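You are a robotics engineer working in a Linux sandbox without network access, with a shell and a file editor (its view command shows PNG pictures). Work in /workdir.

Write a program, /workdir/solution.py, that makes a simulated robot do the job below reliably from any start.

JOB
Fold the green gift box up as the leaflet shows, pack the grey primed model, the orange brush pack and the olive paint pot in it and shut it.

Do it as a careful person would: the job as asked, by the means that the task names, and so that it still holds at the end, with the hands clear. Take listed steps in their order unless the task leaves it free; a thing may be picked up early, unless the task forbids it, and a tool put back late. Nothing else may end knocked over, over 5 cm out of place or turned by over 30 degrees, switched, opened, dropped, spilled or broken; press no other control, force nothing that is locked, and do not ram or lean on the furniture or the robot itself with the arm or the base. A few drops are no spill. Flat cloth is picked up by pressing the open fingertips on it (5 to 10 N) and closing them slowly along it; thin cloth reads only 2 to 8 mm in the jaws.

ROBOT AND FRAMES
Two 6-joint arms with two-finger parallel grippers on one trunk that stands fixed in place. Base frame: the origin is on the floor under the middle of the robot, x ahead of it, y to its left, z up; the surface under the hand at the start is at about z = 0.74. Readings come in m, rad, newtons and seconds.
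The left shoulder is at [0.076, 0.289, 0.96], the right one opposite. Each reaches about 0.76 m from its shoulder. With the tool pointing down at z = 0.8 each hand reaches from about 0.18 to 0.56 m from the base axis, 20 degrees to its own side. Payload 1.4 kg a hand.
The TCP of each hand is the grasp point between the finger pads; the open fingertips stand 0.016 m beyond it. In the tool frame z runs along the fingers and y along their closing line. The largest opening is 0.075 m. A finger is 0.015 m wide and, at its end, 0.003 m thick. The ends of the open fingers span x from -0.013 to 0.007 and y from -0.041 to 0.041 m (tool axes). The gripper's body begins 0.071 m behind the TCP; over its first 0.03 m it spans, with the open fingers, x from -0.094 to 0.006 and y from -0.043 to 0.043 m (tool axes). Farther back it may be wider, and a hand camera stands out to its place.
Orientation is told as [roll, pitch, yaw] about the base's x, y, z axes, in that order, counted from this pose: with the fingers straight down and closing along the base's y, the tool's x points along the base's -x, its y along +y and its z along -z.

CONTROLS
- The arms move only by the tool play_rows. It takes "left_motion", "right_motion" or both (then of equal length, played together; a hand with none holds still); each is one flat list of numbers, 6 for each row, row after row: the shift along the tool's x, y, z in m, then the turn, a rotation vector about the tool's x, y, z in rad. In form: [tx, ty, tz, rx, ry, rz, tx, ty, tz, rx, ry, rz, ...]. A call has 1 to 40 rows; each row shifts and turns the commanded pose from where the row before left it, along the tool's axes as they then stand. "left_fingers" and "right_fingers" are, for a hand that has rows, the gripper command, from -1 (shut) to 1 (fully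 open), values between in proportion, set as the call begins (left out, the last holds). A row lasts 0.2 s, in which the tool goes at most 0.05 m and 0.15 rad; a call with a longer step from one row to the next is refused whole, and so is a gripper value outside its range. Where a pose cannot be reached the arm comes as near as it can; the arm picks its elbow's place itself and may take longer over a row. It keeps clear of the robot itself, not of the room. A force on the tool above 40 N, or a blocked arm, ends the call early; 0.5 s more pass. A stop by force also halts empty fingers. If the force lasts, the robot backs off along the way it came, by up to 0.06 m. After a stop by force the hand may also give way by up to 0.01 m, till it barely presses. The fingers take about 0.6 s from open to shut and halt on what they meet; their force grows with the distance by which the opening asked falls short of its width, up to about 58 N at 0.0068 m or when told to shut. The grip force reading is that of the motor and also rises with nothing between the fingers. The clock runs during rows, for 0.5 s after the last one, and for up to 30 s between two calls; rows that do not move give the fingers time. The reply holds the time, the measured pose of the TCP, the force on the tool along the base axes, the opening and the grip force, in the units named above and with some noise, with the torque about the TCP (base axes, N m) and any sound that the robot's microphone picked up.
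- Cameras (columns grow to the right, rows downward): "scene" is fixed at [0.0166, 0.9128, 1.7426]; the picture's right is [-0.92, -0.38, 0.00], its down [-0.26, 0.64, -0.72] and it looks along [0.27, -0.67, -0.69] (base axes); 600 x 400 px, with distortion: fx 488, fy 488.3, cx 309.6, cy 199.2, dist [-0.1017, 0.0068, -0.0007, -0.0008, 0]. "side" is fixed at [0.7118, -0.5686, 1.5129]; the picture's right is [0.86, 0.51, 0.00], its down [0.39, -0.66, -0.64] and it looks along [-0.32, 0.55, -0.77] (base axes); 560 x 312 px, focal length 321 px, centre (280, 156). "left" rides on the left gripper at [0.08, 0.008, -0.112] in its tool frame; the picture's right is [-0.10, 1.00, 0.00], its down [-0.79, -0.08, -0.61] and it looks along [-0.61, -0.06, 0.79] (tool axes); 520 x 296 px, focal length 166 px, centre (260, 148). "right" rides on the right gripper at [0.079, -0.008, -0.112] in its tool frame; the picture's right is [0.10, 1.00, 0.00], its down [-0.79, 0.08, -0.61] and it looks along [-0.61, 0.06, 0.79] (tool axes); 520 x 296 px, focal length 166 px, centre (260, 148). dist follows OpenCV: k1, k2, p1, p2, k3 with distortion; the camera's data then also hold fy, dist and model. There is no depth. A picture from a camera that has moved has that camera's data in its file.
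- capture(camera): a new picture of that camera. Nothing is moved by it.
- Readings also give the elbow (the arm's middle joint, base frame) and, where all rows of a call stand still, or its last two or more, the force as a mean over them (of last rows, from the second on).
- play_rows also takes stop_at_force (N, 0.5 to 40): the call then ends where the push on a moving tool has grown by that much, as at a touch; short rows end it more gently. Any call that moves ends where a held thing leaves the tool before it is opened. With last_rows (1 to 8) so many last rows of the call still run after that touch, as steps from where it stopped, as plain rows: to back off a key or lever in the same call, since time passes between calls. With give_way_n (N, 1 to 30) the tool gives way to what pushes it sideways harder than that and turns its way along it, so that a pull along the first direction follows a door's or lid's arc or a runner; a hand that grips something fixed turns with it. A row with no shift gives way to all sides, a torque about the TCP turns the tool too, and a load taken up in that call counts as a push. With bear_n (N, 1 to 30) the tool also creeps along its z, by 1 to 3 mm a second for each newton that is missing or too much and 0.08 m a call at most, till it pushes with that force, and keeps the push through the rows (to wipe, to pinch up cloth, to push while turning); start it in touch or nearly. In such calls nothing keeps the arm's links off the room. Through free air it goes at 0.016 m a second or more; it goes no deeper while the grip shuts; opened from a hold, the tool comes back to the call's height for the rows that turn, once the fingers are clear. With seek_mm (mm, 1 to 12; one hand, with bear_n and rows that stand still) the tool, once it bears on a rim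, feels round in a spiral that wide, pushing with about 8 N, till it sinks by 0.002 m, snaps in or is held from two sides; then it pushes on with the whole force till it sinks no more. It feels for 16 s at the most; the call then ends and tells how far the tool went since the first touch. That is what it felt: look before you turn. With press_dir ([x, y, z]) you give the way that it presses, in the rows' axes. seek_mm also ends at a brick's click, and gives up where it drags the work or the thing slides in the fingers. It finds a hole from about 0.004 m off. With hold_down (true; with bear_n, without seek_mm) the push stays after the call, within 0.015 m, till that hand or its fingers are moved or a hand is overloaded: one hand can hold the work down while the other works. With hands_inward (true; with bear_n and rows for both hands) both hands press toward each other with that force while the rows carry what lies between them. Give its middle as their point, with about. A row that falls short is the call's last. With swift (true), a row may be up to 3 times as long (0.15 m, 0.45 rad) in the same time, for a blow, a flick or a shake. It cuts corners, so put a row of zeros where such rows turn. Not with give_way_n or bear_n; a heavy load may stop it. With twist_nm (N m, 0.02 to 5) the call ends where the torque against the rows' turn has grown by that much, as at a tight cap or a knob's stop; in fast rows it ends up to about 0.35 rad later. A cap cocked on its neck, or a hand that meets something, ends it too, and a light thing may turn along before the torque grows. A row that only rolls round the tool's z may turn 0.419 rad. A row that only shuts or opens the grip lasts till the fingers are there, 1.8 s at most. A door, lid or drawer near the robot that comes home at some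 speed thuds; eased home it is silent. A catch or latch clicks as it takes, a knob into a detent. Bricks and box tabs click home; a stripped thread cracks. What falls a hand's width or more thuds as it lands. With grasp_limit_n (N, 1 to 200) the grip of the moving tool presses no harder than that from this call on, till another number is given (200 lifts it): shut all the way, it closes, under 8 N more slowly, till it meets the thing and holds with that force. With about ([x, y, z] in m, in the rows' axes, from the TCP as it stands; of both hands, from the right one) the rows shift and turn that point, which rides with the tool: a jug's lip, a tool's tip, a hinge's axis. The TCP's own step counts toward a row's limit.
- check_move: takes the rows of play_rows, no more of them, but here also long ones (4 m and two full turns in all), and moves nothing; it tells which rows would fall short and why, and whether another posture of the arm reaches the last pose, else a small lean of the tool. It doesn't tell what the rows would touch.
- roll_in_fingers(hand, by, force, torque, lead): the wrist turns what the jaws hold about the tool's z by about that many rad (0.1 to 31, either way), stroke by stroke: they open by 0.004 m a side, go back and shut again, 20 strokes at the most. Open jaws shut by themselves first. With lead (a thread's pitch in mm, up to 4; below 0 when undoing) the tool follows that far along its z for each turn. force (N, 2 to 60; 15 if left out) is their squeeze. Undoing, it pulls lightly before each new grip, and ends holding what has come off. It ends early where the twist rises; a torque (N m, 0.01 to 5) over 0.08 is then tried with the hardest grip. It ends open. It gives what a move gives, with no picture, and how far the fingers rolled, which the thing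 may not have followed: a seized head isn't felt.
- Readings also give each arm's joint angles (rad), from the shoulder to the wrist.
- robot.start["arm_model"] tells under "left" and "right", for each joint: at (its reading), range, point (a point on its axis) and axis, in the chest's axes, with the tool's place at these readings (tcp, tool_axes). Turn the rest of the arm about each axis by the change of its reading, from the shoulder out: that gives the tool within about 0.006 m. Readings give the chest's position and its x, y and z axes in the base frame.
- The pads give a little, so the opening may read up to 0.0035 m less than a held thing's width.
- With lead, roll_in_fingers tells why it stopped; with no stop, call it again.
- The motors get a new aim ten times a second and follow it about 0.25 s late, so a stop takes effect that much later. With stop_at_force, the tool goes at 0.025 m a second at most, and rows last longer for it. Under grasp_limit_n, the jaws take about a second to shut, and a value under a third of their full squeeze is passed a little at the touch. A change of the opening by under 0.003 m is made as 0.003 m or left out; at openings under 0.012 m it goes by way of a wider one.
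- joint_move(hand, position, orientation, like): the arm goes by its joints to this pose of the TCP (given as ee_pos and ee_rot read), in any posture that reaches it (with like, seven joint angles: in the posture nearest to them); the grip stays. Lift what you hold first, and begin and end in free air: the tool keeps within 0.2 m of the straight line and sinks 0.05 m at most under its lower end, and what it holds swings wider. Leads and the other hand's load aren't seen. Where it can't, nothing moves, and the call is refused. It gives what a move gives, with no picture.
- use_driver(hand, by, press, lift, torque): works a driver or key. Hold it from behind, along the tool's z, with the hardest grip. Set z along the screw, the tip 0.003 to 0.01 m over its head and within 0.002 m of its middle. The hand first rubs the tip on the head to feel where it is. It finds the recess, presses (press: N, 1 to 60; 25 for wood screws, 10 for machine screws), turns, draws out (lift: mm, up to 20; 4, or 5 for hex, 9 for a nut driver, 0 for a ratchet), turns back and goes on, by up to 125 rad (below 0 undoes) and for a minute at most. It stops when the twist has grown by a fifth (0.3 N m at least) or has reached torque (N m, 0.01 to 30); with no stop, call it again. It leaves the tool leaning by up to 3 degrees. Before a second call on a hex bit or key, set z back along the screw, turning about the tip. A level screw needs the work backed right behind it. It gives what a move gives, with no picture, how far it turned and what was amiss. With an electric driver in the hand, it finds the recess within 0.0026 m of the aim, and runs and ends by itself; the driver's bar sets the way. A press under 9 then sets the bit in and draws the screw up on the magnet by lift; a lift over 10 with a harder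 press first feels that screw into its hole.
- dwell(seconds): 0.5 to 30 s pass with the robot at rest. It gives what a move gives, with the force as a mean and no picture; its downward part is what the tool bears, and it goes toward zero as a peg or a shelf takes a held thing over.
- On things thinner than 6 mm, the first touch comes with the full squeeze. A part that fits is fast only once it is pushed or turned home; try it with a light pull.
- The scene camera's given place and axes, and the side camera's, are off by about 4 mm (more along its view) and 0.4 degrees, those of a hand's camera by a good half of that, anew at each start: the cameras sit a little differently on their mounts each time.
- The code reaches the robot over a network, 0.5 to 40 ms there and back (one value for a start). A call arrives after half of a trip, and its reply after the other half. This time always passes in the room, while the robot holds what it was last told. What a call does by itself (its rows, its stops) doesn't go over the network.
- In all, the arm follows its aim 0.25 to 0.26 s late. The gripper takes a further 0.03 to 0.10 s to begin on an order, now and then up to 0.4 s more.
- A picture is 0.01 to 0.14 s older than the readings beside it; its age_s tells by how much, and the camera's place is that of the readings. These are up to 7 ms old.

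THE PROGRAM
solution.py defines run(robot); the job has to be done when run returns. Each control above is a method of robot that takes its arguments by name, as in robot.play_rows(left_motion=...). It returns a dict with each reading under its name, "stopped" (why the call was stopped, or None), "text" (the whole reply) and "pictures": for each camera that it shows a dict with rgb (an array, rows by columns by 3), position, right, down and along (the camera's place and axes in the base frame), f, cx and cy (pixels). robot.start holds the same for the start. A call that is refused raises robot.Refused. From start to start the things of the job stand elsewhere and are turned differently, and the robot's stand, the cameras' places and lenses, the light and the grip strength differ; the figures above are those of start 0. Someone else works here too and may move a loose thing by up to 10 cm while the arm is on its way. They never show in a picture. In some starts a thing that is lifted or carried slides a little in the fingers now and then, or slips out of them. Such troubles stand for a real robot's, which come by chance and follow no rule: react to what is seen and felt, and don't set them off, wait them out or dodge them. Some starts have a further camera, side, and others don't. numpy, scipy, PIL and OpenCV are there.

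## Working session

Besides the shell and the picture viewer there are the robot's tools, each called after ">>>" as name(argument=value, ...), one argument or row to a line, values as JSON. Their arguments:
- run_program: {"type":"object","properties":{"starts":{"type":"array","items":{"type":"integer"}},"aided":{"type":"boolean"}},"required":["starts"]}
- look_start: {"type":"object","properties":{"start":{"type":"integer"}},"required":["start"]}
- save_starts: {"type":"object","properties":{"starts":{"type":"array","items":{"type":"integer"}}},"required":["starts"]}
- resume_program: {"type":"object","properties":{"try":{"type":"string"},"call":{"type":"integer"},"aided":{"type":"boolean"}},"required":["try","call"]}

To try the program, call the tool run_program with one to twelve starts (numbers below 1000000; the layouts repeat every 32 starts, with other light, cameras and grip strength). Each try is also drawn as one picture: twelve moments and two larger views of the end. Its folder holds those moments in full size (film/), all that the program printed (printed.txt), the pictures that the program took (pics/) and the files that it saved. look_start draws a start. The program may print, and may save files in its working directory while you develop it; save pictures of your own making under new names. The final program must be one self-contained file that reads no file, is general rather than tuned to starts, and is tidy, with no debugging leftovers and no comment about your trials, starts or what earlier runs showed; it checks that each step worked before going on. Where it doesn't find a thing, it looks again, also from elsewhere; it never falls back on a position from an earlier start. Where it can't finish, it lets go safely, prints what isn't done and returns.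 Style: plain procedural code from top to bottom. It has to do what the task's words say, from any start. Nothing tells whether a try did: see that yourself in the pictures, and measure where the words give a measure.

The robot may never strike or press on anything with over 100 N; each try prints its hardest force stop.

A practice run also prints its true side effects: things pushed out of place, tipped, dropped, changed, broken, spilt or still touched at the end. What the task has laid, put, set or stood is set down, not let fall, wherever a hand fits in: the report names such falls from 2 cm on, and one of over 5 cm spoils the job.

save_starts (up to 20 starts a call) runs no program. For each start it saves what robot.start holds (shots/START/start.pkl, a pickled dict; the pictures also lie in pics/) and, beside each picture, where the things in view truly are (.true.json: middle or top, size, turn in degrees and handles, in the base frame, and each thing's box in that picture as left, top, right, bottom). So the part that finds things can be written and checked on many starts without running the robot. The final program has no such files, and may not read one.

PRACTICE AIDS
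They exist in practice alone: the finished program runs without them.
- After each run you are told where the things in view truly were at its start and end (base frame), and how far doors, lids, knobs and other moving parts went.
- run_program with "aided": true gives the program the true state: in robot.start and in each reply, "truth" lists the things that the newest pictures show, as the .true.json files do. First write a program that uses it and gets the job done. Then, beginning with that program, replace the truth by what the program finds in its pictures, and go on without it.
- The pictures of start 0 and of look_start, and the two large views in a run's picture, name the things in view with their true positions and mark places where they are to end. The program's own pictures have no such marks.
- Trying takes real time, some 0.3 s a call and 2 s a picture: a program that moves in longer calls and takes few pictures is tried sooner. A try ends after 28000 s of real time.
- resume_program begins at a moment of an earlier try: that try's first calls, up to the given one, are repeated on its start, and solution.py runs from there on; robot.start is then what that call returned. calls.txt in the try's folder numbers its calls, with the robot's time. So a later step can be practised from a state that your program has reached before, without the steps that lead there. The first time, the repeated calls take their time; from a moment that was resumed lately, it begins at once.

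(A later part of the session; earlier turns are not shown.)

```bash
cd /workdir; cat dev/arm.py dev/model.py
```

```text
import time, pickle, os
from types import SimpleNamespace
import cv2
import numpy as np
from scipy.optimize import least_squares
from scipy.spatial.transform import Rotation
np.set_printoptions(precision=3, suppress=True, linewidth=200)

TABLE = 0.74
UP = np.array([0.0, 0.0, 1.0])
SIDE = {'left': 1.0, 'right': -1.0}
OTHER = {'left': 'right', 'right': 'left'}
LOW = np.array([-2.5, -1.536, -1.536, -1.536, -1.536, -2.059])
HIGH = np.array([2.5, 2.059, 1.483, 1.536, 1.536, 2.059])
STIFFNESS = np.array([80.0, 80, 80, 10, 10, 10])
FRICTION = np.array([0.6, 0.8, 0.8, 0.08, 0.08, 0.08])
FLEX = np.array([0, 0.0008, 0.0012, 0.010, 0.008, 0])
LINK_WEIGHTS = np.array([1.47, 0.98, 0.47, 0.4, 0.5]) * 9.81
WRIST_TO_TCP = np.array([0.1663, 0, -0.044])
WRIST_TO_TOOL = np.array([[0, 0, 1.0], [0, 1, 0], [-1, 0, 0]])
HAND_BALLS = np.array([(2, 0, 12, 8, 1), (4, 6, -14, 9, 1), (6, 20, -58, 9, 1), (-35, 12, -25, 12, 1), (-78, 22, -56, 11, 1),
                       (-19, 40, -88, 10, 2), (-80, 31, -85, 14, 2), (-44, 0, -115, 28, 0), (-43, 0, -156, 33, 0),
                       (8, 0, -133, 10, 0), (42, 0, -124, 10, 0), (90, 0, -123, 15, 0)])
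FINGER_BALLS = 8


class GiveUp(Exception):
    pass


def turn(axis, angle):
    angle = np.asarray(angle, float)
    M = np.zeros(angle.shape + (3, 3))
    i, j = (axis + 1) % 3, (axis + 2) % 3
    M[..., axis, axis] = 1
    M[..., i, i] = M[..., j, j] = np.cos(angle)
    M[..., j, i] = np.sin(angle)
    M[..., i, j] = -np.sin(angle)
    return M


def apply(M, v):
    return (M @ np.asarray(v, float)[..., None])[..., 0]


def inverse(M):
    return np.swapaxes(M, -1, -2)


def length(v):
    return np.linalg.norm(v, axis=-1)


def wrap(angle):
    return (angle + np.pi) % (2 * np.pi) - np.pi


def shoulder(hand):
    return np.array([0.06, 0.3 * SIDE[hand], 0.96])


def chain(hand, q):
    """TCP position and axes, and each joint's place and frame, for any array of joint angles."""
    R1 = turn(2, q[..., 0])
    R2 = R1 @ turn(1, q[..., 1])
    R3 = R2 @ turn(1, q[..., 2])
    R4 = R3 @ turn(1, q[..., 3])
    R5 = R4 @ turn(2, q[..., 4])
    R6 = R5 @ turn(0, q[..., 5])
    p2 = shoulder(hand) + R1 @ [0.02, 0, 0]
    p3 = p2 + R2 @ [0, 0, 0.264]
    p4 = p3 + R3 @ [0.245, 0, 0.06]
    p5 = p4 + R4 @ [0.074, 0, 0]
    places = np.stack([shoulder(hand) + 0 * p2, p2, p3, p4, p5, p5], -2)
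    axes = np.stack([R1[..., 2], R1[..., 1], R1[..., 1], R1[..., 1], R4[..., 2], R6[..., 0]], -2)
    return p5 + R6 @ WRIST_TO_TCP, R6 @ WRIST_TO_TOOL, places, axes, (R3, R4, R5)


def forward(hand, q):
    return chain(hand, q)[:2]


def backward(hand, p, R):
    """Joint angles for a pose of the TCP."""
    R6 = R @ WRIST_TO_TOOL.T
    w = p - R6 @ WRIST_TO_TCP - shoulder(hand)
    q1 = np.arctan2(w[..., 1], w[..., 0])
    M = turn(2, -q1) @ R6
    q5 = np.arcsin(np.clip(M[..., 1, 0], -1, 1))
    pitch = np.arctan2(-M[..., 2, 0], M[..., 0, 0])
    N = inverse(turn(1, pitch) @ turn(2, q5)) @ M
    x = np.hypot(w[..., 0], w[..., 1]) - 0.02 - 0.074 * np.cos(pitch)
    z = w[..., 2] + 0.074 * np.sin(pitch)
    upper, fore = 0.264, np.hypot(0.245, 0.06)
    bend = np.arccos(np.clip((x * x + z * z - upper ** 2 - fore ** 2) / (2 * upper * fore), -1, 1))
    q2 = np.arctan2(x, z) - np.arctan2(fore * np.sin(bend), upper + fore * np.cos(bend))
    q3 = bend - np.arctan2(0.245, 0.06)
    return np.stack([q1, q2, q3, pitch - q2 - q3, q5, np.arctan2(N[..., 2, 1], N[..., 1, 1])], -1)


def joint_room(q):
    """Distance (rad) to the nearest joint limit or to the stretched elbow."""
    return np.minimum(np.minimum(q - LOW, HIGH - q).min(-1), 0.5 * (q[..., 2] + 1.1))


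def sag(hand, q):
    """Angles by which the joints give under the arm's own weight, unseen by the motors."""
    _, R, P, A, _ = chain(hand, q)
    centres = np.concatenate([(P[..., 1:4, :] + P[..., 2:5, :]) / 2,
                              P[..., 4:5, :] + R[..., None, :, 2] * np.array([[0.02], [0.085]])], -2)
    carried = np.triu(np.ones((6, 5)), -1) * LINK_WEIGHTS
    lever = carried @ centres - carried.sum(1)[:, None] * P
    return FLEX * (lever[..., 0] * A[..., 1] - lever[..., 1] * A[..., 0])


def jacobian(hand, q, point):
    _, _, P, A, _ = chain(hand, q)
    return np.cross(A, point[..., None, :] - P)


def balls(hand, q, opening=0.075):
    """The hand and the forearm as spheres: rows of x, y, z, radius."""
    p, R, P, _, (R3, R4, R5) = chain(hand, q)
    parts = [(p, R, np.array([x, s * (y + 500 * opening * (kind == 1)), z]) / 1000, r / 1000)
             for x, y, z, r, kind in HAND_BALLS for s in ((1, -1) if kind else (1,))]
    parts += [(P[..., 4, :], R5, (0, 0, -0.005), 0.03), (P[..., 4, :], R5, (0, 0, 0.068), 0.036), (P[..., 3, :], R4, (0.015, 0, 0.005), 0.05)]
    parts += [(P[..., 2, :], R3, (x, 0, z), r) for x, z, r in ((0.22, 0.06, 0.044), (0.16, 0.057, 0.038), (0.1, 0.05, 0.04), (0.04, 0.05, 0.06))]
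    return np.stack([np.concatenate([o + M @ v, np.full(o.shape[:-1] + (1,), r)], -1) for o, M, v, r in parts], -2)


def gap(a, b):
    """Least distance from each set of spheres in a to all spheres in b."""
    b = b.reshape(-1, 4)
    square = (a[..., :3] ** 2).sum(-1)[..., None] + (b[:, :3] ** 2).sum(-1) - 2 * a[..., :3] @ b[:, :3].T
    return (np.sqrt(np.maximum(square, 0)) - a[..., 3:] - b[:, 3]).min((-1, -2))


def body_gap(hand, a):
    d = np.maximum([-0.3, -0.433, 0.797] - a[..., :3], a[..., :3] - [0.163, 0.433, 0.87])
    plate = length(np.maximum(d, 0)) + np.minimum(d.max(-1), 0) - a[..., 3]
    return np.minimum(plate.min(-1), gap(a[..., :-3, :], np.array([0.07, 0.3 * SIDE[hand], 0.93, 0.07])))


def read_pose(reply, hand):
    roll, pitch, yaw = reply[hand + '_ee_rot']
    return np.array(reply[hand + '_ee_pos']), turn(2, yaw) @ turn(1, pitch) @ turn(0, roll) @ np.diag([-1.0, 1, -1])


def read_joints(S, hand):
    return backward(hand, *read_pose(S.reply, hand))


def aim(S, hand, point, R, tip, force):
    """Joint angles that put the tool's point tip at point, and the command that makes it push with force there."""
    q = backward(hand, point - apply(R, tip), R)
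    torque = apply(jacobian(hand, q, point), force)
    rest = q - S.offset[hand] - sag(hand, q) + FLEX * torque
    return rest, rest + torque / STIFFNESS


def true_pose(S, hand):
    q = read_joints(S, hand)
    return forward(hand, q + S.offset[hand] + sag(hand, q) - FLEX * STIFFNESS * (S.command[hand] - q))


def felt(S, hand, tip):
    """Where the tool's point tip is, and the force it pushes with, from how far the joints lag."""
    p, R = true_pose(S, hand)
    q = read_joints(S, hand)
    J = jacobian(hand, q + S.offset[hand], p + R @ tip)
    return p + R @ tip, np.linalg.lstsq(J / FRICTION[:, None], STIFFNESS * (S.command[hand] - q) / FRICTION, rcond=None)[0]


def play(S, goals, speed=0.04, still=0, opening=None, **options):
    """Leads the commands of one or both arms through lists of joint angles; False if the robot stopped short."""
    rows = {hand: [] for hand in goals}
    for k, pace in enumerate(np.broadcast_to(speed, max(len(g) for g in goals.values()))):
        ways = {hand: np.linspace(S.command[hand], g[min(k, len(g) - 1)], 9) for hand, g in goals.items()}
        count = 1
        for hand, way in ways.items():
            p, R = forward(hand, way)
            count = max(count, 8 * length(np.diff(p, axis=0)).max() / pace,
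                        8 * Rotation.from_matrix(inverse(R[:-1]) @ R[1:]).magnitude().max() / 0.14)
        for hand, way in ways.items():
            p, R = forward(hand, np.linspace(way[0], way[-1], int(np.ceil(count)) + 1))
            rows[hand] += np.c_[apply(inverse(R[:-1]), np.diff(p, axis=0)), Rotation.from_matrix(inverse(R[:-1]) @ R[1:]).as_rotvec()].tolist()
            S.command[hand] = way[-1]
    for hand in goals:
        rows[hand] += [[0.0] * 6] * still
        if opening is not None:
            options[hand + '_fingers'] = float(np.clip(opening / 0.0375 - 1, -1, 1))
    for k in range(0, len(rows[hand]), 40):
        S.reply = S.robot.play_rows(**{h + '_motion': sum(r[k:k + 40], []) for h, r in rows.items()}, **options)
        if S.reply['stopped'] or any('out of reach' in key for key in S.reply):
            print('STOP', S.reply['stopped'], {k: v for k, v in S.reply.items() if 'reach' in k})
            raise GiveUp('the arm stopped short')
    return True


def strokes(origin, outward, steps, flip, lean):
    """Turns steps beside a line on the table into tool poses.

    A step is (out, along, up) in mm from the origin, the tool's tilt toward outward in degrees, the place of the
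    working point between the fingertips in mm outward, and the push (out, along, up) in N. All else may be arrays."""
    steps = np.array([tuple(s) + (0,) * (8 - len(s)) for s in steps], float)
    axes = turn(2, outward)[..., None, :, :]
    flip, lean = np.asarray(flip, float)[..., None], np.asarray(lean, float)[..., None]
    R = axes @ turn(1, -np.radians(steps[:, 3])) @ turn(0, lean) @ turn(2, -flip * np.pi / 2) @ np.diag([-1.0, 1, -1])
    corner = -0.0015 - 0.0075 * np.clip(R[..., 2, 0] / 0.1, -1, 1)
    tip = np.stack([corner, flip * steps[:, 4] / 1000 + 0 * corner, 0.016 + 0 * corner], -1)
    return np.asarray(origin)[..., None, :] + apply(axes, steps[:, :3] / 1000), R, tip, apply(axes, steps[:, 5:])


def rate(S, hand, poses, opening=0.075, avoid=None, things=None):
    """How well the arm can do each row of poses: 1 is with ease, below 0 is not at all."""
    rest, command = aim(S, hand, *poses)
    both = np.concatenate([rest, command], -2)
    lag = length(forward(hand, rest)[0] - forward(hand, command)[0]).max(-1)
    score = np.minimum(np.minimum(joint_room(both).min(-1) / 0.15, (0.108 - lag) / 0.02), 1)
    good = np.flatnonzero(score > -0.3)
    spheres, real = balls(hand, both[good], opening), balls(hand, rest[good], opening)
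    bulk = real[..., FINGER_BALLS:, :]
    over = (bulk[..., 2] - bulk[..., 3]).min(-1) - TABLE
    score[good] = np.minimum(score[good], np.minimum((body_gap(hand, spheres).min(-1) - 0.005) / 0.02, (over.min(-1) - 0.012) / 0.015))
    for k, i in enumerate(good):
        if avoid is not None and score[i] > -0.3:
            score[i] = min(score[i], (gap(spheres[k], avoid).min() - 0.005) / 0.02)
        if things is not None and len(things) and score[i] > -0.3:
            score[i] = min(score[i], gap(real[k], things).min() / 0.008)
    return score


def grid(*lists):
    return [g.ravel() for g in np.meshgrid(*lists, indexing='ij')]


def on_box(S, x, y, z=0.0):
    return np.array([S.box[0], S.box[1], TABLE]) + turn(2, S.box[2]) @ [x, y, z]


def joints_for(S, way, steps):
    return aim(S, way.hand, *strokes(way.origin, way.outward, steps, way.flip, way.lean))


def swept(S, way, steps, opening=0.075):
    return balls(way.hand, np.concatenate(joints_for(S, way, steps)), opening)


def do(S, way, steps, speed=0.02, **options):
    """Plays the steps; gives the working point (mm) and the push (N) at the end, in the steps' own axes."""
    play(S, {way.hand: joints_for(S, way, steps)[1]}, speed, **options)
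    point, force = felt(S, way.hand, strokes(way.origin, way.outward, steps[-1:], way.flip, way.lean)[2][0])
    axes = turn(2, way.outward)
    return (point - way.origin) @ axes * 1000, force @ axes


HALF_PANELS = {
    'floor': (None, None, [(0, -76.6), (91.4, -76.6), (91.4, 76.6), (0, 76.6)]),
    'side': ('floor', (91.4, 0, 0), [(91.4, -74), (139.5, -74), (139.5, 74), (91.4, 74)]),
    'front ear': ('side', (116, -73.2, -90), [(94, -73.2), (94, -132), (127, -132), (138, -112), (138, -73.2)]),
    'back ear': ('side', (116, 73.2, 90), [(138, 73.2), (138, 111), (127, 131), (94, 131), (94, 73.2)]),
    'front wall': ('floor', (0, -76.6, -90), [(0, -125.7), (91, -125.7), (91, -76.6), (0, -76.6)]),
    'wall top': ('front wall', (0, -125.7, -90), [(0, -132.4), (88, -132.4), (88, -125.7), (0, -125.7)]),
    'inner wall': ('wall top', (0, -132.4, -90), [(0, -178), (33, -178), (34, -181), (66, -181), (67, -178), (85, -178), (88, -132.4), (0, -132.4)]),
    'back wall': ('floor', (0, 76.6, 90), [(0, 76.6), (90, 76.6), (90, 125.6), (0, 125.6)]),
    'lid': ('back wall', (0, 125.6, 90), [(0, 125.6), (87, 125.6), (87, 268.4), (0, 268.4)]),
    'wing': ('lid', (87, 212, 0), [(87, 133), (97, 137), (108, 148), (118, 163), (126, 177), (126, 247), (87, 261)]),
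    'flap': ('lid', (0, 268.4, 90), [(0, 268.4), (82, 268.4), (70, 309), (0, 309)])}


def make_panels():
    """The blank's panels: parent, a point of the crease, the way outward from it, the outline and points on the face."""
    panels = {}
    for name, (parent, crease, half) in HALF_PANELS.items():
        half = np.array(half) / 1000
        x, y, outward = crease or (0, 0, 0)
        for sign, prefix in ((1, 'right '), (-1, 'left ')) if half[0, 0] else ((1, ''),):
            outline = (half * [sign, 1])[::sign] if prefix else np.r_[half[1:-1], half[-2:0:-1] * [-1, 1]]
            mesh = np.stack(grid(*[np.linspace(a, b, int((b - a) / 0.012) + 2) for a, b in zip(outline.min(0), outline.max(0))]), 1)
            mesh = mesh[[cv2.pointPolygonTest(np.float32(outline * 1000), tuple(p * 1000), True) > -1 for p in mesh]]
            panels[prefix + name] = SimpleNamespace(
                parent=prefix + parent if parent == 'side' else parent, crease=np.array([sign * x / 1000, y / 1000, 0]),
                outward=np.radians(outward + 180 * (sign < 0 and outward == 0)),
                outline=np.c_[outline, np.zeros(len(outline))], mesh=np.c_[mesh, np.zeros(len(mesh))])
    return panels


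PANELS = make_panels()
CARD = 0.0028


def frames(box, folds):
    """For each panel, the turn and the shift that carry its points from the flat blank to the room."""
    tip, foot = turn(0, np.radians(folds.get('floor', 0))), np.array([0, -0.078, -CARD / 2])
    placed = {'floor': (turn(2, box[2]) @ tip, np.array([box[0], box[1], TABLE + CARD / 2]) + turn(2, box[2]) @ (foot - tip @ foot))}
    for name, panel in list(PANELS.items())[1:]:
        R, t = placed[panel.parent]
        fold = turn(2, panel.outward) @ turn(1, -np.radians(folds[name])) @ turn(2, -panel.outward)
        placed[name] = R @ fold, t + R @ (panel.crease - fold @ panel.crease)
    return placed


def raised(S, without=()):
    """Points of the card that stand up from the table, as spheres."""
    points = np.concatenate([PANELS[name].mesh @ R.T + t for name, (R, t) in frames(S.box, S.folds).items() if name not in without])
    points = points[points[:, 2] > TABLE + 0.014]
    return np.c_[points, np.full(len(points), 0.002)]
```

```bash
cd /workdir; cat dev/ops.py dev/push.py dev/dbg.py
```

```text
def arc(angle, radius, *more):
    return (radius * np.cos(np.radians(angle)), 0, 1.4 + radius * np.sin(np.radians(angle))) + more


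def home(S, hand):
    return backward(hand, np.array([0.25, 0.42 * SIDE[hand], 0.95]), np.diag([-1.0, 1, -1]))


def lifted(hand, q, height):
    p, R = forward(hand, q)
    for rise in np.arange(max(TABLE + height - p[2], 0), 0, -0.02):
        up = backward(hand, p + rise * UP, R)
        if joint_room(up) > 0.03:
            return up
    return q


def travel(S, hand, goal, height=0.12, **options):
    play(S, {hand: [lifted(hand, S.command[hand], height), lifted(hand, goal, height), goal]}, 0.045, **options)


def park(S, hand):
    travel(S, hand, home(S, hand))


def approach(S, way, step, **options):
    travel(S, way.hand, joints_for(S, way, [step])[1][0], **options)


def touch(S, way, step):
    """Sets the fingertips down gently at a step, and then builds up its push."""
    above = step[:2] + (step[2] + 8,) + step[3:5]
    return do(S, way, [above, above, step[:5] + (0, 0, -4), step], (0.03, 0.03, 0.004, 0.02))


def resync(S, hand):
    p, R = forward(hand, S.command[hand])
    yaw, pitch, roll = Rotation.from_matrix(R @ np.diag([-1.0, 1, -1])).as_euler('ZYX')
    S.reply = S.robot.joint_move(hand=hand, position=p.tolist(), orientation=[roll, pitch, yaw], like=S.reply[hand + '_joint angles'])


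def find_ways(S, hands, origin, outward, steps, shifts=(0,), leans=(0,), opening=0.075, avoid=None, things=None, bonus=0.0, flips=(1, -1)):
    """All ways to do these steps, the best first: the hand, a shift along the line, the camera's side and a lean."""
    shift, flip, lean = grid(np.array(shifts) / 1000, flips, np.radians(leans))
    origins = origin + shift[:, None] * turn(2, outward)[:, 1]
    ways = []
    for hand in hands:
        score = rate(S, hand, strokes(origins, outward, steps, flip, lean), opening, avoid, things)
        ways += [SimpleNamespace(hand=hand, origin=origins[k], outward=outward, flip=flip[k], lean=lean[k], shift=shift[k], steps=steps, opening=opening,
                                 score=score[k], merit=score[k] - 0.4 * abs(lean[k]) - 2 * abs(shift[k]) + bonus) for k in range(len(score))]
    return sorted(ways, key=lambda way: -way.merit)


def find_holds(S, hand, spots, lines, push, things, opening=0.06, ends=None):
    """Ways to press on the card with fingers that lie along one of lines, the best first; with ends, to slide there too."""
    k, line, flip, lean = grid(np.arange(len(spots)), np.arange(len(lines)), (1, -1), np.radians([-36, -18, 0, 18, 36]))
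    outward = np.array(lines)[line]
    poses = strokes(spots[k], outward, [(0, 0, 50, 0), (0, 0, 3, 0)] + [(0, 0, 3, 0), (0, 0, 50, 0)] * (ends is not None), flip, lean)
    poses[3][:, 1:3] = push
    if ends is not None:
        poses[0][:, 2:] += (ends - spots)[k, None]
    score = rate(S, hand, poses, opening, None, things)
    merit = score - 0.3 * np.abs(lean) - 0.1 * (line > 0)
    order = [i for i in np.argsort(-merit) if score[i] > -0.2]
    spheres = balls(hand, np.concatenate(aim(S, hand, *[a[order, 1:3] for a in poses]), 1), opening).reshape(len(order), -1, 4) if order else []
    return [SimpleNamespace(hand=hand, origin=spots[k[i]], spot=k[i], outward=outward[i], flip=flip[i], lean=lean[i], shift=0, spheres=s, opening=opening,
                            push=tuple(push @ turn(2, outward[i])), score=score[i], merit=merit[i]) for i, s in zip(order, spheres)]


def hold(S, way):
    approach(S, way, (0, 0, 60, 0), opening=way.opening, grasp_limit_n=30)
    touch(S, way, (0, 0, 3, 0, 0, 0, 0, way.push[2]))
    if any(way.push[:2]):
        do(S, way, [(0, 0, 3, 0, 0) + way.push], 0.03)


def unhold(S, way):
    do(S, way, [(0, 0, 3, 0, 0, 0, 0, way.push[2]), (0, 0, 3, 0), (0, 0, 50, 0)], 0.03)
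    park(S, way.hand)


def plan_slide(S, goal, spots, push=11):
    """Two holds, well apart, with which the hands can slide the card to goal."""
    here, there = [np.array([[box[0], box[1], TABLE] + turn(2, box[2]) @ [x, y, 0] for x, y in spots]) for box in (S.box, goal)]
    holds = {}
    for hand in SIDE:
        best = {}
        for way in find_holds(S, hand, here, np.arange(4) * np.pi / 4, np.array([0, 0, -push]), raised(S), 0.0, there):
            best.setdefault(way.spot, way)
        holds[hand] = list(best.values())
    pairs = [(min(a.merit, b.merit, (gap(a.spheres, b.spheres) - 0.02) / 0.03) + 3 * min(length(a.origin - b.origin), 0.25), i, j)
             for i, a in enumerate(holds['left']) for j, b in enumerate(holds['right']) if length(a.origin - b.origin) > 0.11]
    _, i, j = max(pairs)
    return holds['left'][i], holds['right'][j]


def slide(S, goal, spots):
    ways = plan_slide(S, goal, spots)
    goals = {}
    for way in ways:
        hold(S, show(way))
        x, y = spots[way.spot]
        path = np.array([[box[0], box[1], TABLE] + turn(2, box[2]) @ [x, y, 0] for box in np.linspace(S.box, goal, 6)])
        path = (path - way.origin) @ turn(2, way.outward) * 1000
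        heading = np.gradient(path, axis=0)
        drag = -0.42 * way.push[2] * heading / np.maximum(length(heading), 2)[:, None]
        steps = [(p[0], p[1], 3, 0, 0, f[0], f[1], way.push[2]) for p, f in zip(path, drag)]
        goals[way.hand] = joints_for(S, way, steps + [steps[-1][:5] + way.push, steps[-1][:5], steps[-1][:2] + (50, 0)])[1]
    play(S, goals, [0.015] + [0.006] * 5 + [0.015, 0.025, 0.03])
    S.box = np.array(goal, float)


def with_holder(S, ways, held, holds, offset=1.0):
    """The best pair of a way and a hold by the other hand that lies within offset of the way's line of push."""
    best, top = None, -1.0
    for way in ways[:150]:
        if way.merit + 1 < top or way.score < -0.2:
            continue
        along = turn(2, way.outward)[:, 1]
        near = [h for h in holds[OTHER[way.hand]] if abs((h.origin - way.origin) @ along) <= offset and way.merit + h.merit > top][:120]
        if near:
            room = (gap(np.array([h.spheres for h in near]), swept(S, way, held(way), way.opening)) - 0.008) / 0.016
            scores = np.minimum([h.score for h in near], room)
            total = way.merit + np.array([h.merit - h.score for h in near]) + scores + 2 * np.minimum(np.minimum(scores, way.score) - 0.4, 0)
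            if total.max() > top:
                top, best = total.max(), (way, near[total.argmax()], min(way.score, scores[total.argmax()]))
    return best


def crease_of(S, name):
    panel = PANELS[name]
    return on_box(S, *panel.crease[:2]), S.box[2] + panel.outward


def pinch_steps(width):
    """The inner fingertip stands on the card and the outer one lifts the edge as the hand tilts."""
    x = width - 67
    return [(x, 0, 45, -3, -38), (x, 0, 3, -3, -38, 0, 0, -24), (x + 2, 0, 3, -3, -35, -5, 0, -24), (x + 2, 0, 3, 11, -35, -5, 0, -24),
            (x + 3, 0, 3, 22, -34, -5, 0, -20)]


def pinch(S, name, width, shifts):
    steps = pinch_steps(width)
    things = raised(S, [name] + [n for n, p in PANELS.items() if p.parent == name])
    way = show(find_ways(S, SIDE, *crease_of(S, name), steps, shifts, (-24, -12, 0, 12, 24), 0.075, None, things)[0])
    park(S, OTHER[way.hand])
    approach(S, way, steps[0], opening=0.075, grasp_limit_n=200)
    touch(S, way, steps[1])
    D(S, way, steps[2:3], opening=0.064, still=1)
    D(S, way, steps[2:3], opening=0, grasp_limit_n=11, still=3)
    D(S, way, steps[3:4], still=0)
    D(S, way, steps[4:], still=6)
    D(S, way, [steps[4][:5] + (0, 0, -10), steps[4][:5], (width - 64, 0, 50, 0, -38)], opening=0.075)
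    return way


def lift_steps(width, tilt, Q=10):
    """The outer fingertip slides over the table under the raised edge and sweeps the flap up."""
    steps = [(width + 12, 0, 0, tilt, 25, 0, 0, -4), (width, 0, 0, tilt, 25, -5, 0, -4), (width - 1, 0, 0, tilt, 25, -Q, 0, -2)]
    for angle, push, lift in ((12, Q, 1.5), (22, Q, 1.5), (35, Q - 1, 0.5), (48, Q - 2, 0)):
        steps.append((width * np.cos(np.radians(angle)) - 1, 0, width * np.sin(np.radians(angle)) - 5 - angle / 8, tilt, 25, -push, 0, lift))
    return steps + [arc(62, width - 12, tilt, 25, -7, 0, -1), arc(80, width - 17, tilt / 2, 25, -6.5, 0, 0)]


def plan_raise(S, name, width, shifts, depths, push=19):
    origin, outward = crease_of(S, name)
    axes, things = turn(2, outward), raised(S, [name] + [n for n, p in PANELS.items() if p.parent == name])
    ways = []
    for ramp in (-24, -16, -9):
        lift = lift_steps(width, ramp)
        steps = [(width + 12, 0, 50, ramp, 25)] + [lift[i] for i in (0, 2, 4, 6, 8)] + [arc(85, 30, -5)]
        for way in find_ways(S, SIDE, origin, outward, steps, shifts, range(-36, 37, 12), 0.05, None, things, -0.015 * ramp):
            way.ramp = ramp
            ways.append(way)
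    ways.sort(key=lambda way: -way.merit)
    spots = np.array([origin + axes @ [-depth, along, 0] for depth in depths for along in (-0.035, 0, 0.035)])
    holds = {hand: find_holds(S, hand, spots, outward + np.radians([90, 40, 140]), axes @ [5, 0, -push], things) for hand in SIDE}
    return with_holder(S, ways, lambda way: way.steps[2:], holds, 0.026)

FINGER_FACES = np.array([(0, 0, 1, 16), (1, 0, 0.07, 7.1), (-1, 0, 1, 25), (0, 1, 0.36, 8.8), (0, -1, 0.36, 8.8), (0, 0, -1, 71)])
FINGER_FACES = FINGER_FACES / length(FINGER_FACES[:, :3])[:, None] * [1, 1, 1, 0.001]
TIP = np.array([-0.0015, 0, 0.016])


def fine_mesh(name, step=0.004):
    outline = PANELS[name].outline[:, :2]
    mesh = np.stack(grid(*[np.linspace(a, b, int((b - a) / step) + 2) for a, b in zip(outline.min(0), outline.max(0))]), 1)
    mesh = mesh[[cv2.pointPolygonTest(np.float32(outline * 1000), tuple(p * 1000), True) > -1 for p in mesh]]
    return np.c_[mesh, np.zeros(len(mesh))]


FINE = {n: fine_mesh(n, 0.006) for n in PANELS}


def finger_gap(points, tips, R):
    """How far each point is outside each face of the shut fingers."""
    return (((points - tips[..., None, :]) @ R) + TIP) @ FINGER_FACES[:, :3].T - FINGER_FACES[:, 3]


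def tool_turns(tilts=(18, 36)):
    leans = [np.eye(3)] + [turn(2, a) @ turn(1, -np.radians(t)) @ turn(2, -a) for t in tilts for a in np.arange(8) * np.pi / 4]
    return np.array([M @ turn(2, a) @ np.diag([-1.0, 1, -1]) for M in leans for a in np.arange(12) * np.pi / 6])


def push_ways(S, name, spot, stages, moment, tilts=(18, 36), hands=SIDE, rise=0.05, least=0.026):
    """Ways for the shut fingers to push a panel's outside through stages: each has fold angles, a stand-off and a share of the push."""
    R, mesh, panel = tool_turns(tilts), fine_mesh(name), PANELS[name]
    points, forces, room = [], [], np.ones(len(R))
    for folds, off, share in stages:
        placed = frames(S.box, {**S.folds, **folds})
        M, t = placed[name]
        normal, target = M[:, 2], M @ np.r_[spot, 0] + t
        near = mesh[length(mesh - np.r_[spot, 0]) < 0.05]
        outside = finger_gap(near @ M.T + t, target, R)
        rate_out = (normal @ R @ FINGER_FACES[:, :3].T)[:, None, :] + 1e-9
        leave, enter = np.where(rate_out > 0, -outside / rate_out, 1).min(-1), np.where(rate_out < 0, -outside / rate_out, -1).max(-1)
        back = np.where(enter < leave, leave, -1)
        lever = (near[back.argmax(1)] - panel.crease) @ turn(2, panel.outward)[:, 0]
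        points.append(target - (back.max(1) + CARD / 2 + off)[:, None] * normal)
        forces.append((share * moment / np.maximum(lever, 0.02))[:, None] * normal)
        others = np.concatenate([PANELS[n].mesh @ A.T + b for n, (A, b) in placed.items() if n != name])
        others = others[length(others - target) < 0.12]
        room = np.minimum(room, np.minimum((finger_gap(others, points[-1], R).max(-1).min(-1) - 0.003) / 0.006, (lever - least) / 0.01))
    lift = np.array([0, 0, rise])
    points = np.stack([points[0] + lift] + points + [points[-1] + lift], 1)
    forces = np.stack([0 * forces[0]] + forces + [0 * forces[0]], 1)
    keep = np.flatnonzero(room > 0)
    poses = points[keep], np.broadcast_to(R[keep, None], points[keep].shape + (3,)), np.broadcast_to(TIP, points[keep].shape), forces[keep]
    ways = []
    for hand in hands:
        score = np.minimum(rate(S, hand, poses, 0.0), room[keep])
        ways += [SimpleNamespace(hand=hand, poses=[a[k] for a in poses], opening=0.0, score=score[k], merit=score[k] - 0.4 * np.arccos(-R[keep[k], 2, 2]))
                 for k in np.flatnonzero(score > -0.2)]
    return sorted(ways, key=lambda way: -way.merit)


def pair_up(S, ways, holds):
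    best, top = None, -9.0
    for way in ways[:60]:
        near = [h for h in holds[OTHER[way.hand]] if way.merit + h.merit > top][:500]
        if near:
            spheres = balls(way.hand, np.concatenate(aim(S, way.hand, *way.poses)), way.opening)
            room = (gap(np.array([h.spheres for h in near]), spheres) - 0.025) / 0.02
            scores = np.minimum([h.score for h in near], room)
            total = way.merit + np.array([h.merit - h.score for h in near]) + scores + 2 * np.minimum(np.minimum(scores, way.score) - 0.4, 0)
            if total.max() > top:
                top, best = total.max(), (way, near[total.argmax()], min(way.score, scores[total.argmax()]))
    return best


def follow(S, way, part, speed=0.02, fix=0, **options):
    poses = [a[part] for a in way.poses]
    rest, command = aim(S, way.hand, *poses)
    play(S, {way.hand: command}, speed, **options)
    for _ in range(fix):
        play(S, {way.hand: [S.command[way.hand] + 0.7 * (rest[-1] - read_joints(S, way.hand))]}, speed)
    point, force = felt(S, way.hand, poses[2][-1])
    return point - poses[0][-1], force


def F(S,way,part,cams=None,**k):
    d,f=follow(S,way,part,**k); A=turn(2,S.box[2]); h=way.hand
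    ex={k:str(v)[:60] for k,v in S.reply.items() if 'sound' in k or 'hear' in k}
    print(f"{h[0]} {part.start}:{part.stop} d={(d@A*1e3).round().astype(int)} F={(f@A).round().astype(int)}".replace('  ',' ').replace('[ ','['),ex or '',tr(S,*(cams or ('side',h))))
def showp(S,way,tag=''):
    R=turn(2,-S.box[2])@way.poses[1][1]; print('pick',tag,way.hand,f'score={way.score:.2f} z={R[:,2].round(1)} x={R[:,0].round(1)}'); return way
def holds_on(S,spots,push,near,things=None):
    holds={h:find_holds(S,h,np.array([on_box(S,*p) for p in spots]),np.arange(4)*np.pi/4,np.array(push,float),raised(S) if things is None else things,0.0) for h in SIDE}
    for h in SIDE:
        for x in holds[h]: x.merit-=2*length(x.origin-near)
        holds[h].sort(key=lambda w:-w.merit)
    return holds


def grip_ways(S, name, spots, headings, stages, hands=SIDE, opening=0.03, things=None, also=()):
    """Ways to hold a panel by its faces through stages: each has fold angles, a draw-back along the fingers and a push."""
    k, heading, flip = grid(np.arange(len(spots)), np.radians(headings), (1, -1))
    local = turn(2, heading) @ turn(0, flip * np.pi / 2) @ turn(1, np.pi / 2) @ turn(2, 0 * flip)
    spots = np.c_[spots, np.zeros(len(spots))][k]
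    points, turns, forces, room = [], [], [], 1.0
    for folds, back, off, push in stages:
        placed = frames(folds.get('box', S.box), {**S.folds, **folds})
        M, t = placed[name]
        turns.append(M @ local)
        points.append(spots @ M.T + t - back * turns[-1][..., 2] - off * M[:, 2])
        forces.append(np.broadcast_to(turn(2, S.box[2]) @ push, spots.shape))
        others = np.concatenate([FINE[n] @ A.T + b for n, (A, b) in placed.items() if n != name and n not in also])
        others = others[length(others - points[-1].mean(0)) < 0.1]
        room = np.minimum(room, finger_gap(others, points[-1], turns[-1]).max(-1).min(-1, initial=1) / 0.006)
    points = np.stack(points, 1)
    poses = points, np.stack(turns, 1), np.broadcast_to(TIP, points.shape), np.stack(forces, 1)
    ways = []
    for hand in hands:
        score = np.minimum(rate(S, hand, poses, opening, None, things), room)
        ways += [SimpleNamespace(hand=hand, poses=[a[i] for a in poses], opening=opening, score=score[i], spot=k[i], room=room[i], flip=flip[i], heading=heading[i],
                                 merit=score[i] - 0.5 * abs(heading[i] - np.radians(headings[0])) - 0.05 * k[i]) for i in np.flatnonzero(score > -0.2)]
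    return sorted(ways, key=lambda way: -way.merit)
def truth(r):
    return {t['name'].replace('green gift box','').strip() or 'box':t for t in r.get('truth',[])}
SHORT={'left side':'LS','right side':'RS','left front ear':'LF','right front ear':'RF','left back ear':'LB','right back ear':'RB','front wall':'FW','wall top':'WT','inner wall':'IW','back wall':'BW','lid':'LID','left lid wing':'LW','right lid wing':'RW','lid flap':'FL'}
def tr(S,*cams,sync=False):
    d={}
    for c in cams: d.update(truth(S.robot.capture(camera=c)))
    if 'back wall' not in d and 'lid' in d and 'box' in d:
        bs=np.radians(np.arange(-5,100,0.5)); l=np.radians(d['lid']['now']); ya=np.radians(d['box']['yaw']); v=np.array(d['lid']['centre'])-d['box']['centre']; v=np.array([-v[0]*np.sin(ya)+v[1]*np.cos(ya),v[2]])*1e3
        d['back wall']={'now':np.degrees(bs[np.argmin(np.hypot(76.6+49*np.cos(bs)+71.4*np.cos(bs+l)-v[0],49*np.sin(bs)+71.4*np.sin(bs+l)-v[1]))])}
    s=''; old=S.__dict__.setdefault('seen',{})
    for k,v in SHORT.items():
        if k in d: S.folds[k.replace('lid wing','wing').replace('lid flap','flap')]=d[k]['now']
        if k in d and abs(d[k]['now']-old.get(k,0))>1.5: s+=f" {v}={d[k]['now']:.0f}"; old[k]=d[k]['now']
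    if 'box' in d:
        b=np.r_[d['box']['centre'][:2],np.radians(d['box']['yaw'])]+S.gauge; c=np.r_[(b-S.box)[:2]*1e3,np.degrees(b-S.box)[2],(d['box']['centre'][2]-0.7415)*1e3]
        if np.abs(c-getattr(S,'shown',0)).max()>2: s+=f" box={c.round().astype(int)}"; S.shown=c
        if sync: S.box=b; S.shown=0
    return s
def dump(S,name='state.pkl'):
    pickle.dump({k:v for k,v in S.__dict__.items() if k not in('robot','reply')},open(name,'wb'))
class Spy:
    def __init__(s,r): s.r=r; s.start=r.start; s.Refused=r.Refused
    def __getattr__(s,n):
        def f(**k):
            r=getattr(s.r,n)(**k)
            for l in r.get('text','').split('\n'):
                if l.strip() and not l.startswith(('time','left_','right_','chest','left joints','right joints','truth','taken')): print('  >>',n,r.get('time'),l[:150])
            return r
        return f
def load(robot,path):
    robot=Spy(robot)
    S=SimpleNamespace(robot=robot,reply=robot.start); S.folds={n:0.0 for n in PANELS}; S.__dict__.update(pickle.load(open(path,'rb'))); return S
def load_old(robot,path):
    B=pickle.load(open(path,'rb')); B0=pickle.load(open('/workdir/runs/005_start22/state.pkl','rb'))
    return SimpleNamespace(robot=robot,reply=robot.start,folds={n:0.0 for n in PANELS},offset=B['off'],mount=B['mount'],box=B['box'],command={h:backward(h,*B['cmd'][h]) for h in SIDE},gauge=B0['box']-[0.38,0.076,np.radians(2)])
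def D(S,way,steps,look=True,tag='',cams=None,**k):
    p,F=do(S,way,steps,**k); h=way.hand
    ex={k:str(v)[:60] for k,v in S.reply.items() if 'sound' in k or 'hear' in k}
    print(f"{tag} {h[0]} {np.round(steps[-1][:4]).astype(int)} d={(p-steps[-1][:3]).round().astype(int)} F={F.round().astype(int)} w={S.reply[h+'_gripper_width']*1e3:.0f} o={length(read_pose(S.reply,h)[0]-forward(h,S.command[h])[0])*1e3:.0f}".replace('  ',' ').replace('  ',' ').replace('[ ','['),ex or '',tr(S,*(cams or (h,))) if look else '')
    return p,F
def show(way,tag=''):
    print('pick',tag,way.hand,f"shift={way.shift*1e3:.0f} flip={way.flip} lean={np.degrees(way.lean):.0f} score={way.score:.2f}",getattr(way,'ramp','')); return way
def why(S,way,steps,opening):
    poses=strokes(way.origin,way.outward,steps,way.flip,way.lean); rest,cmd=aim(S,way.hand,*poses)
    b=balls(way.hand,rest,opening); bulk=b[:,FINGER_BALLS:]
    print('pick room',np.minimum(joint_room(rest),joint_room(cmd)).round(2),'body',(body_gap(way.hand,b)*1e3).round(),'over table',(((bulk[...,2]-bulk[...,3]).min(-1)-TABLE)*1e3).round(), 'z',((poses[0][:,2]-TABLE)*1e3).round())
```

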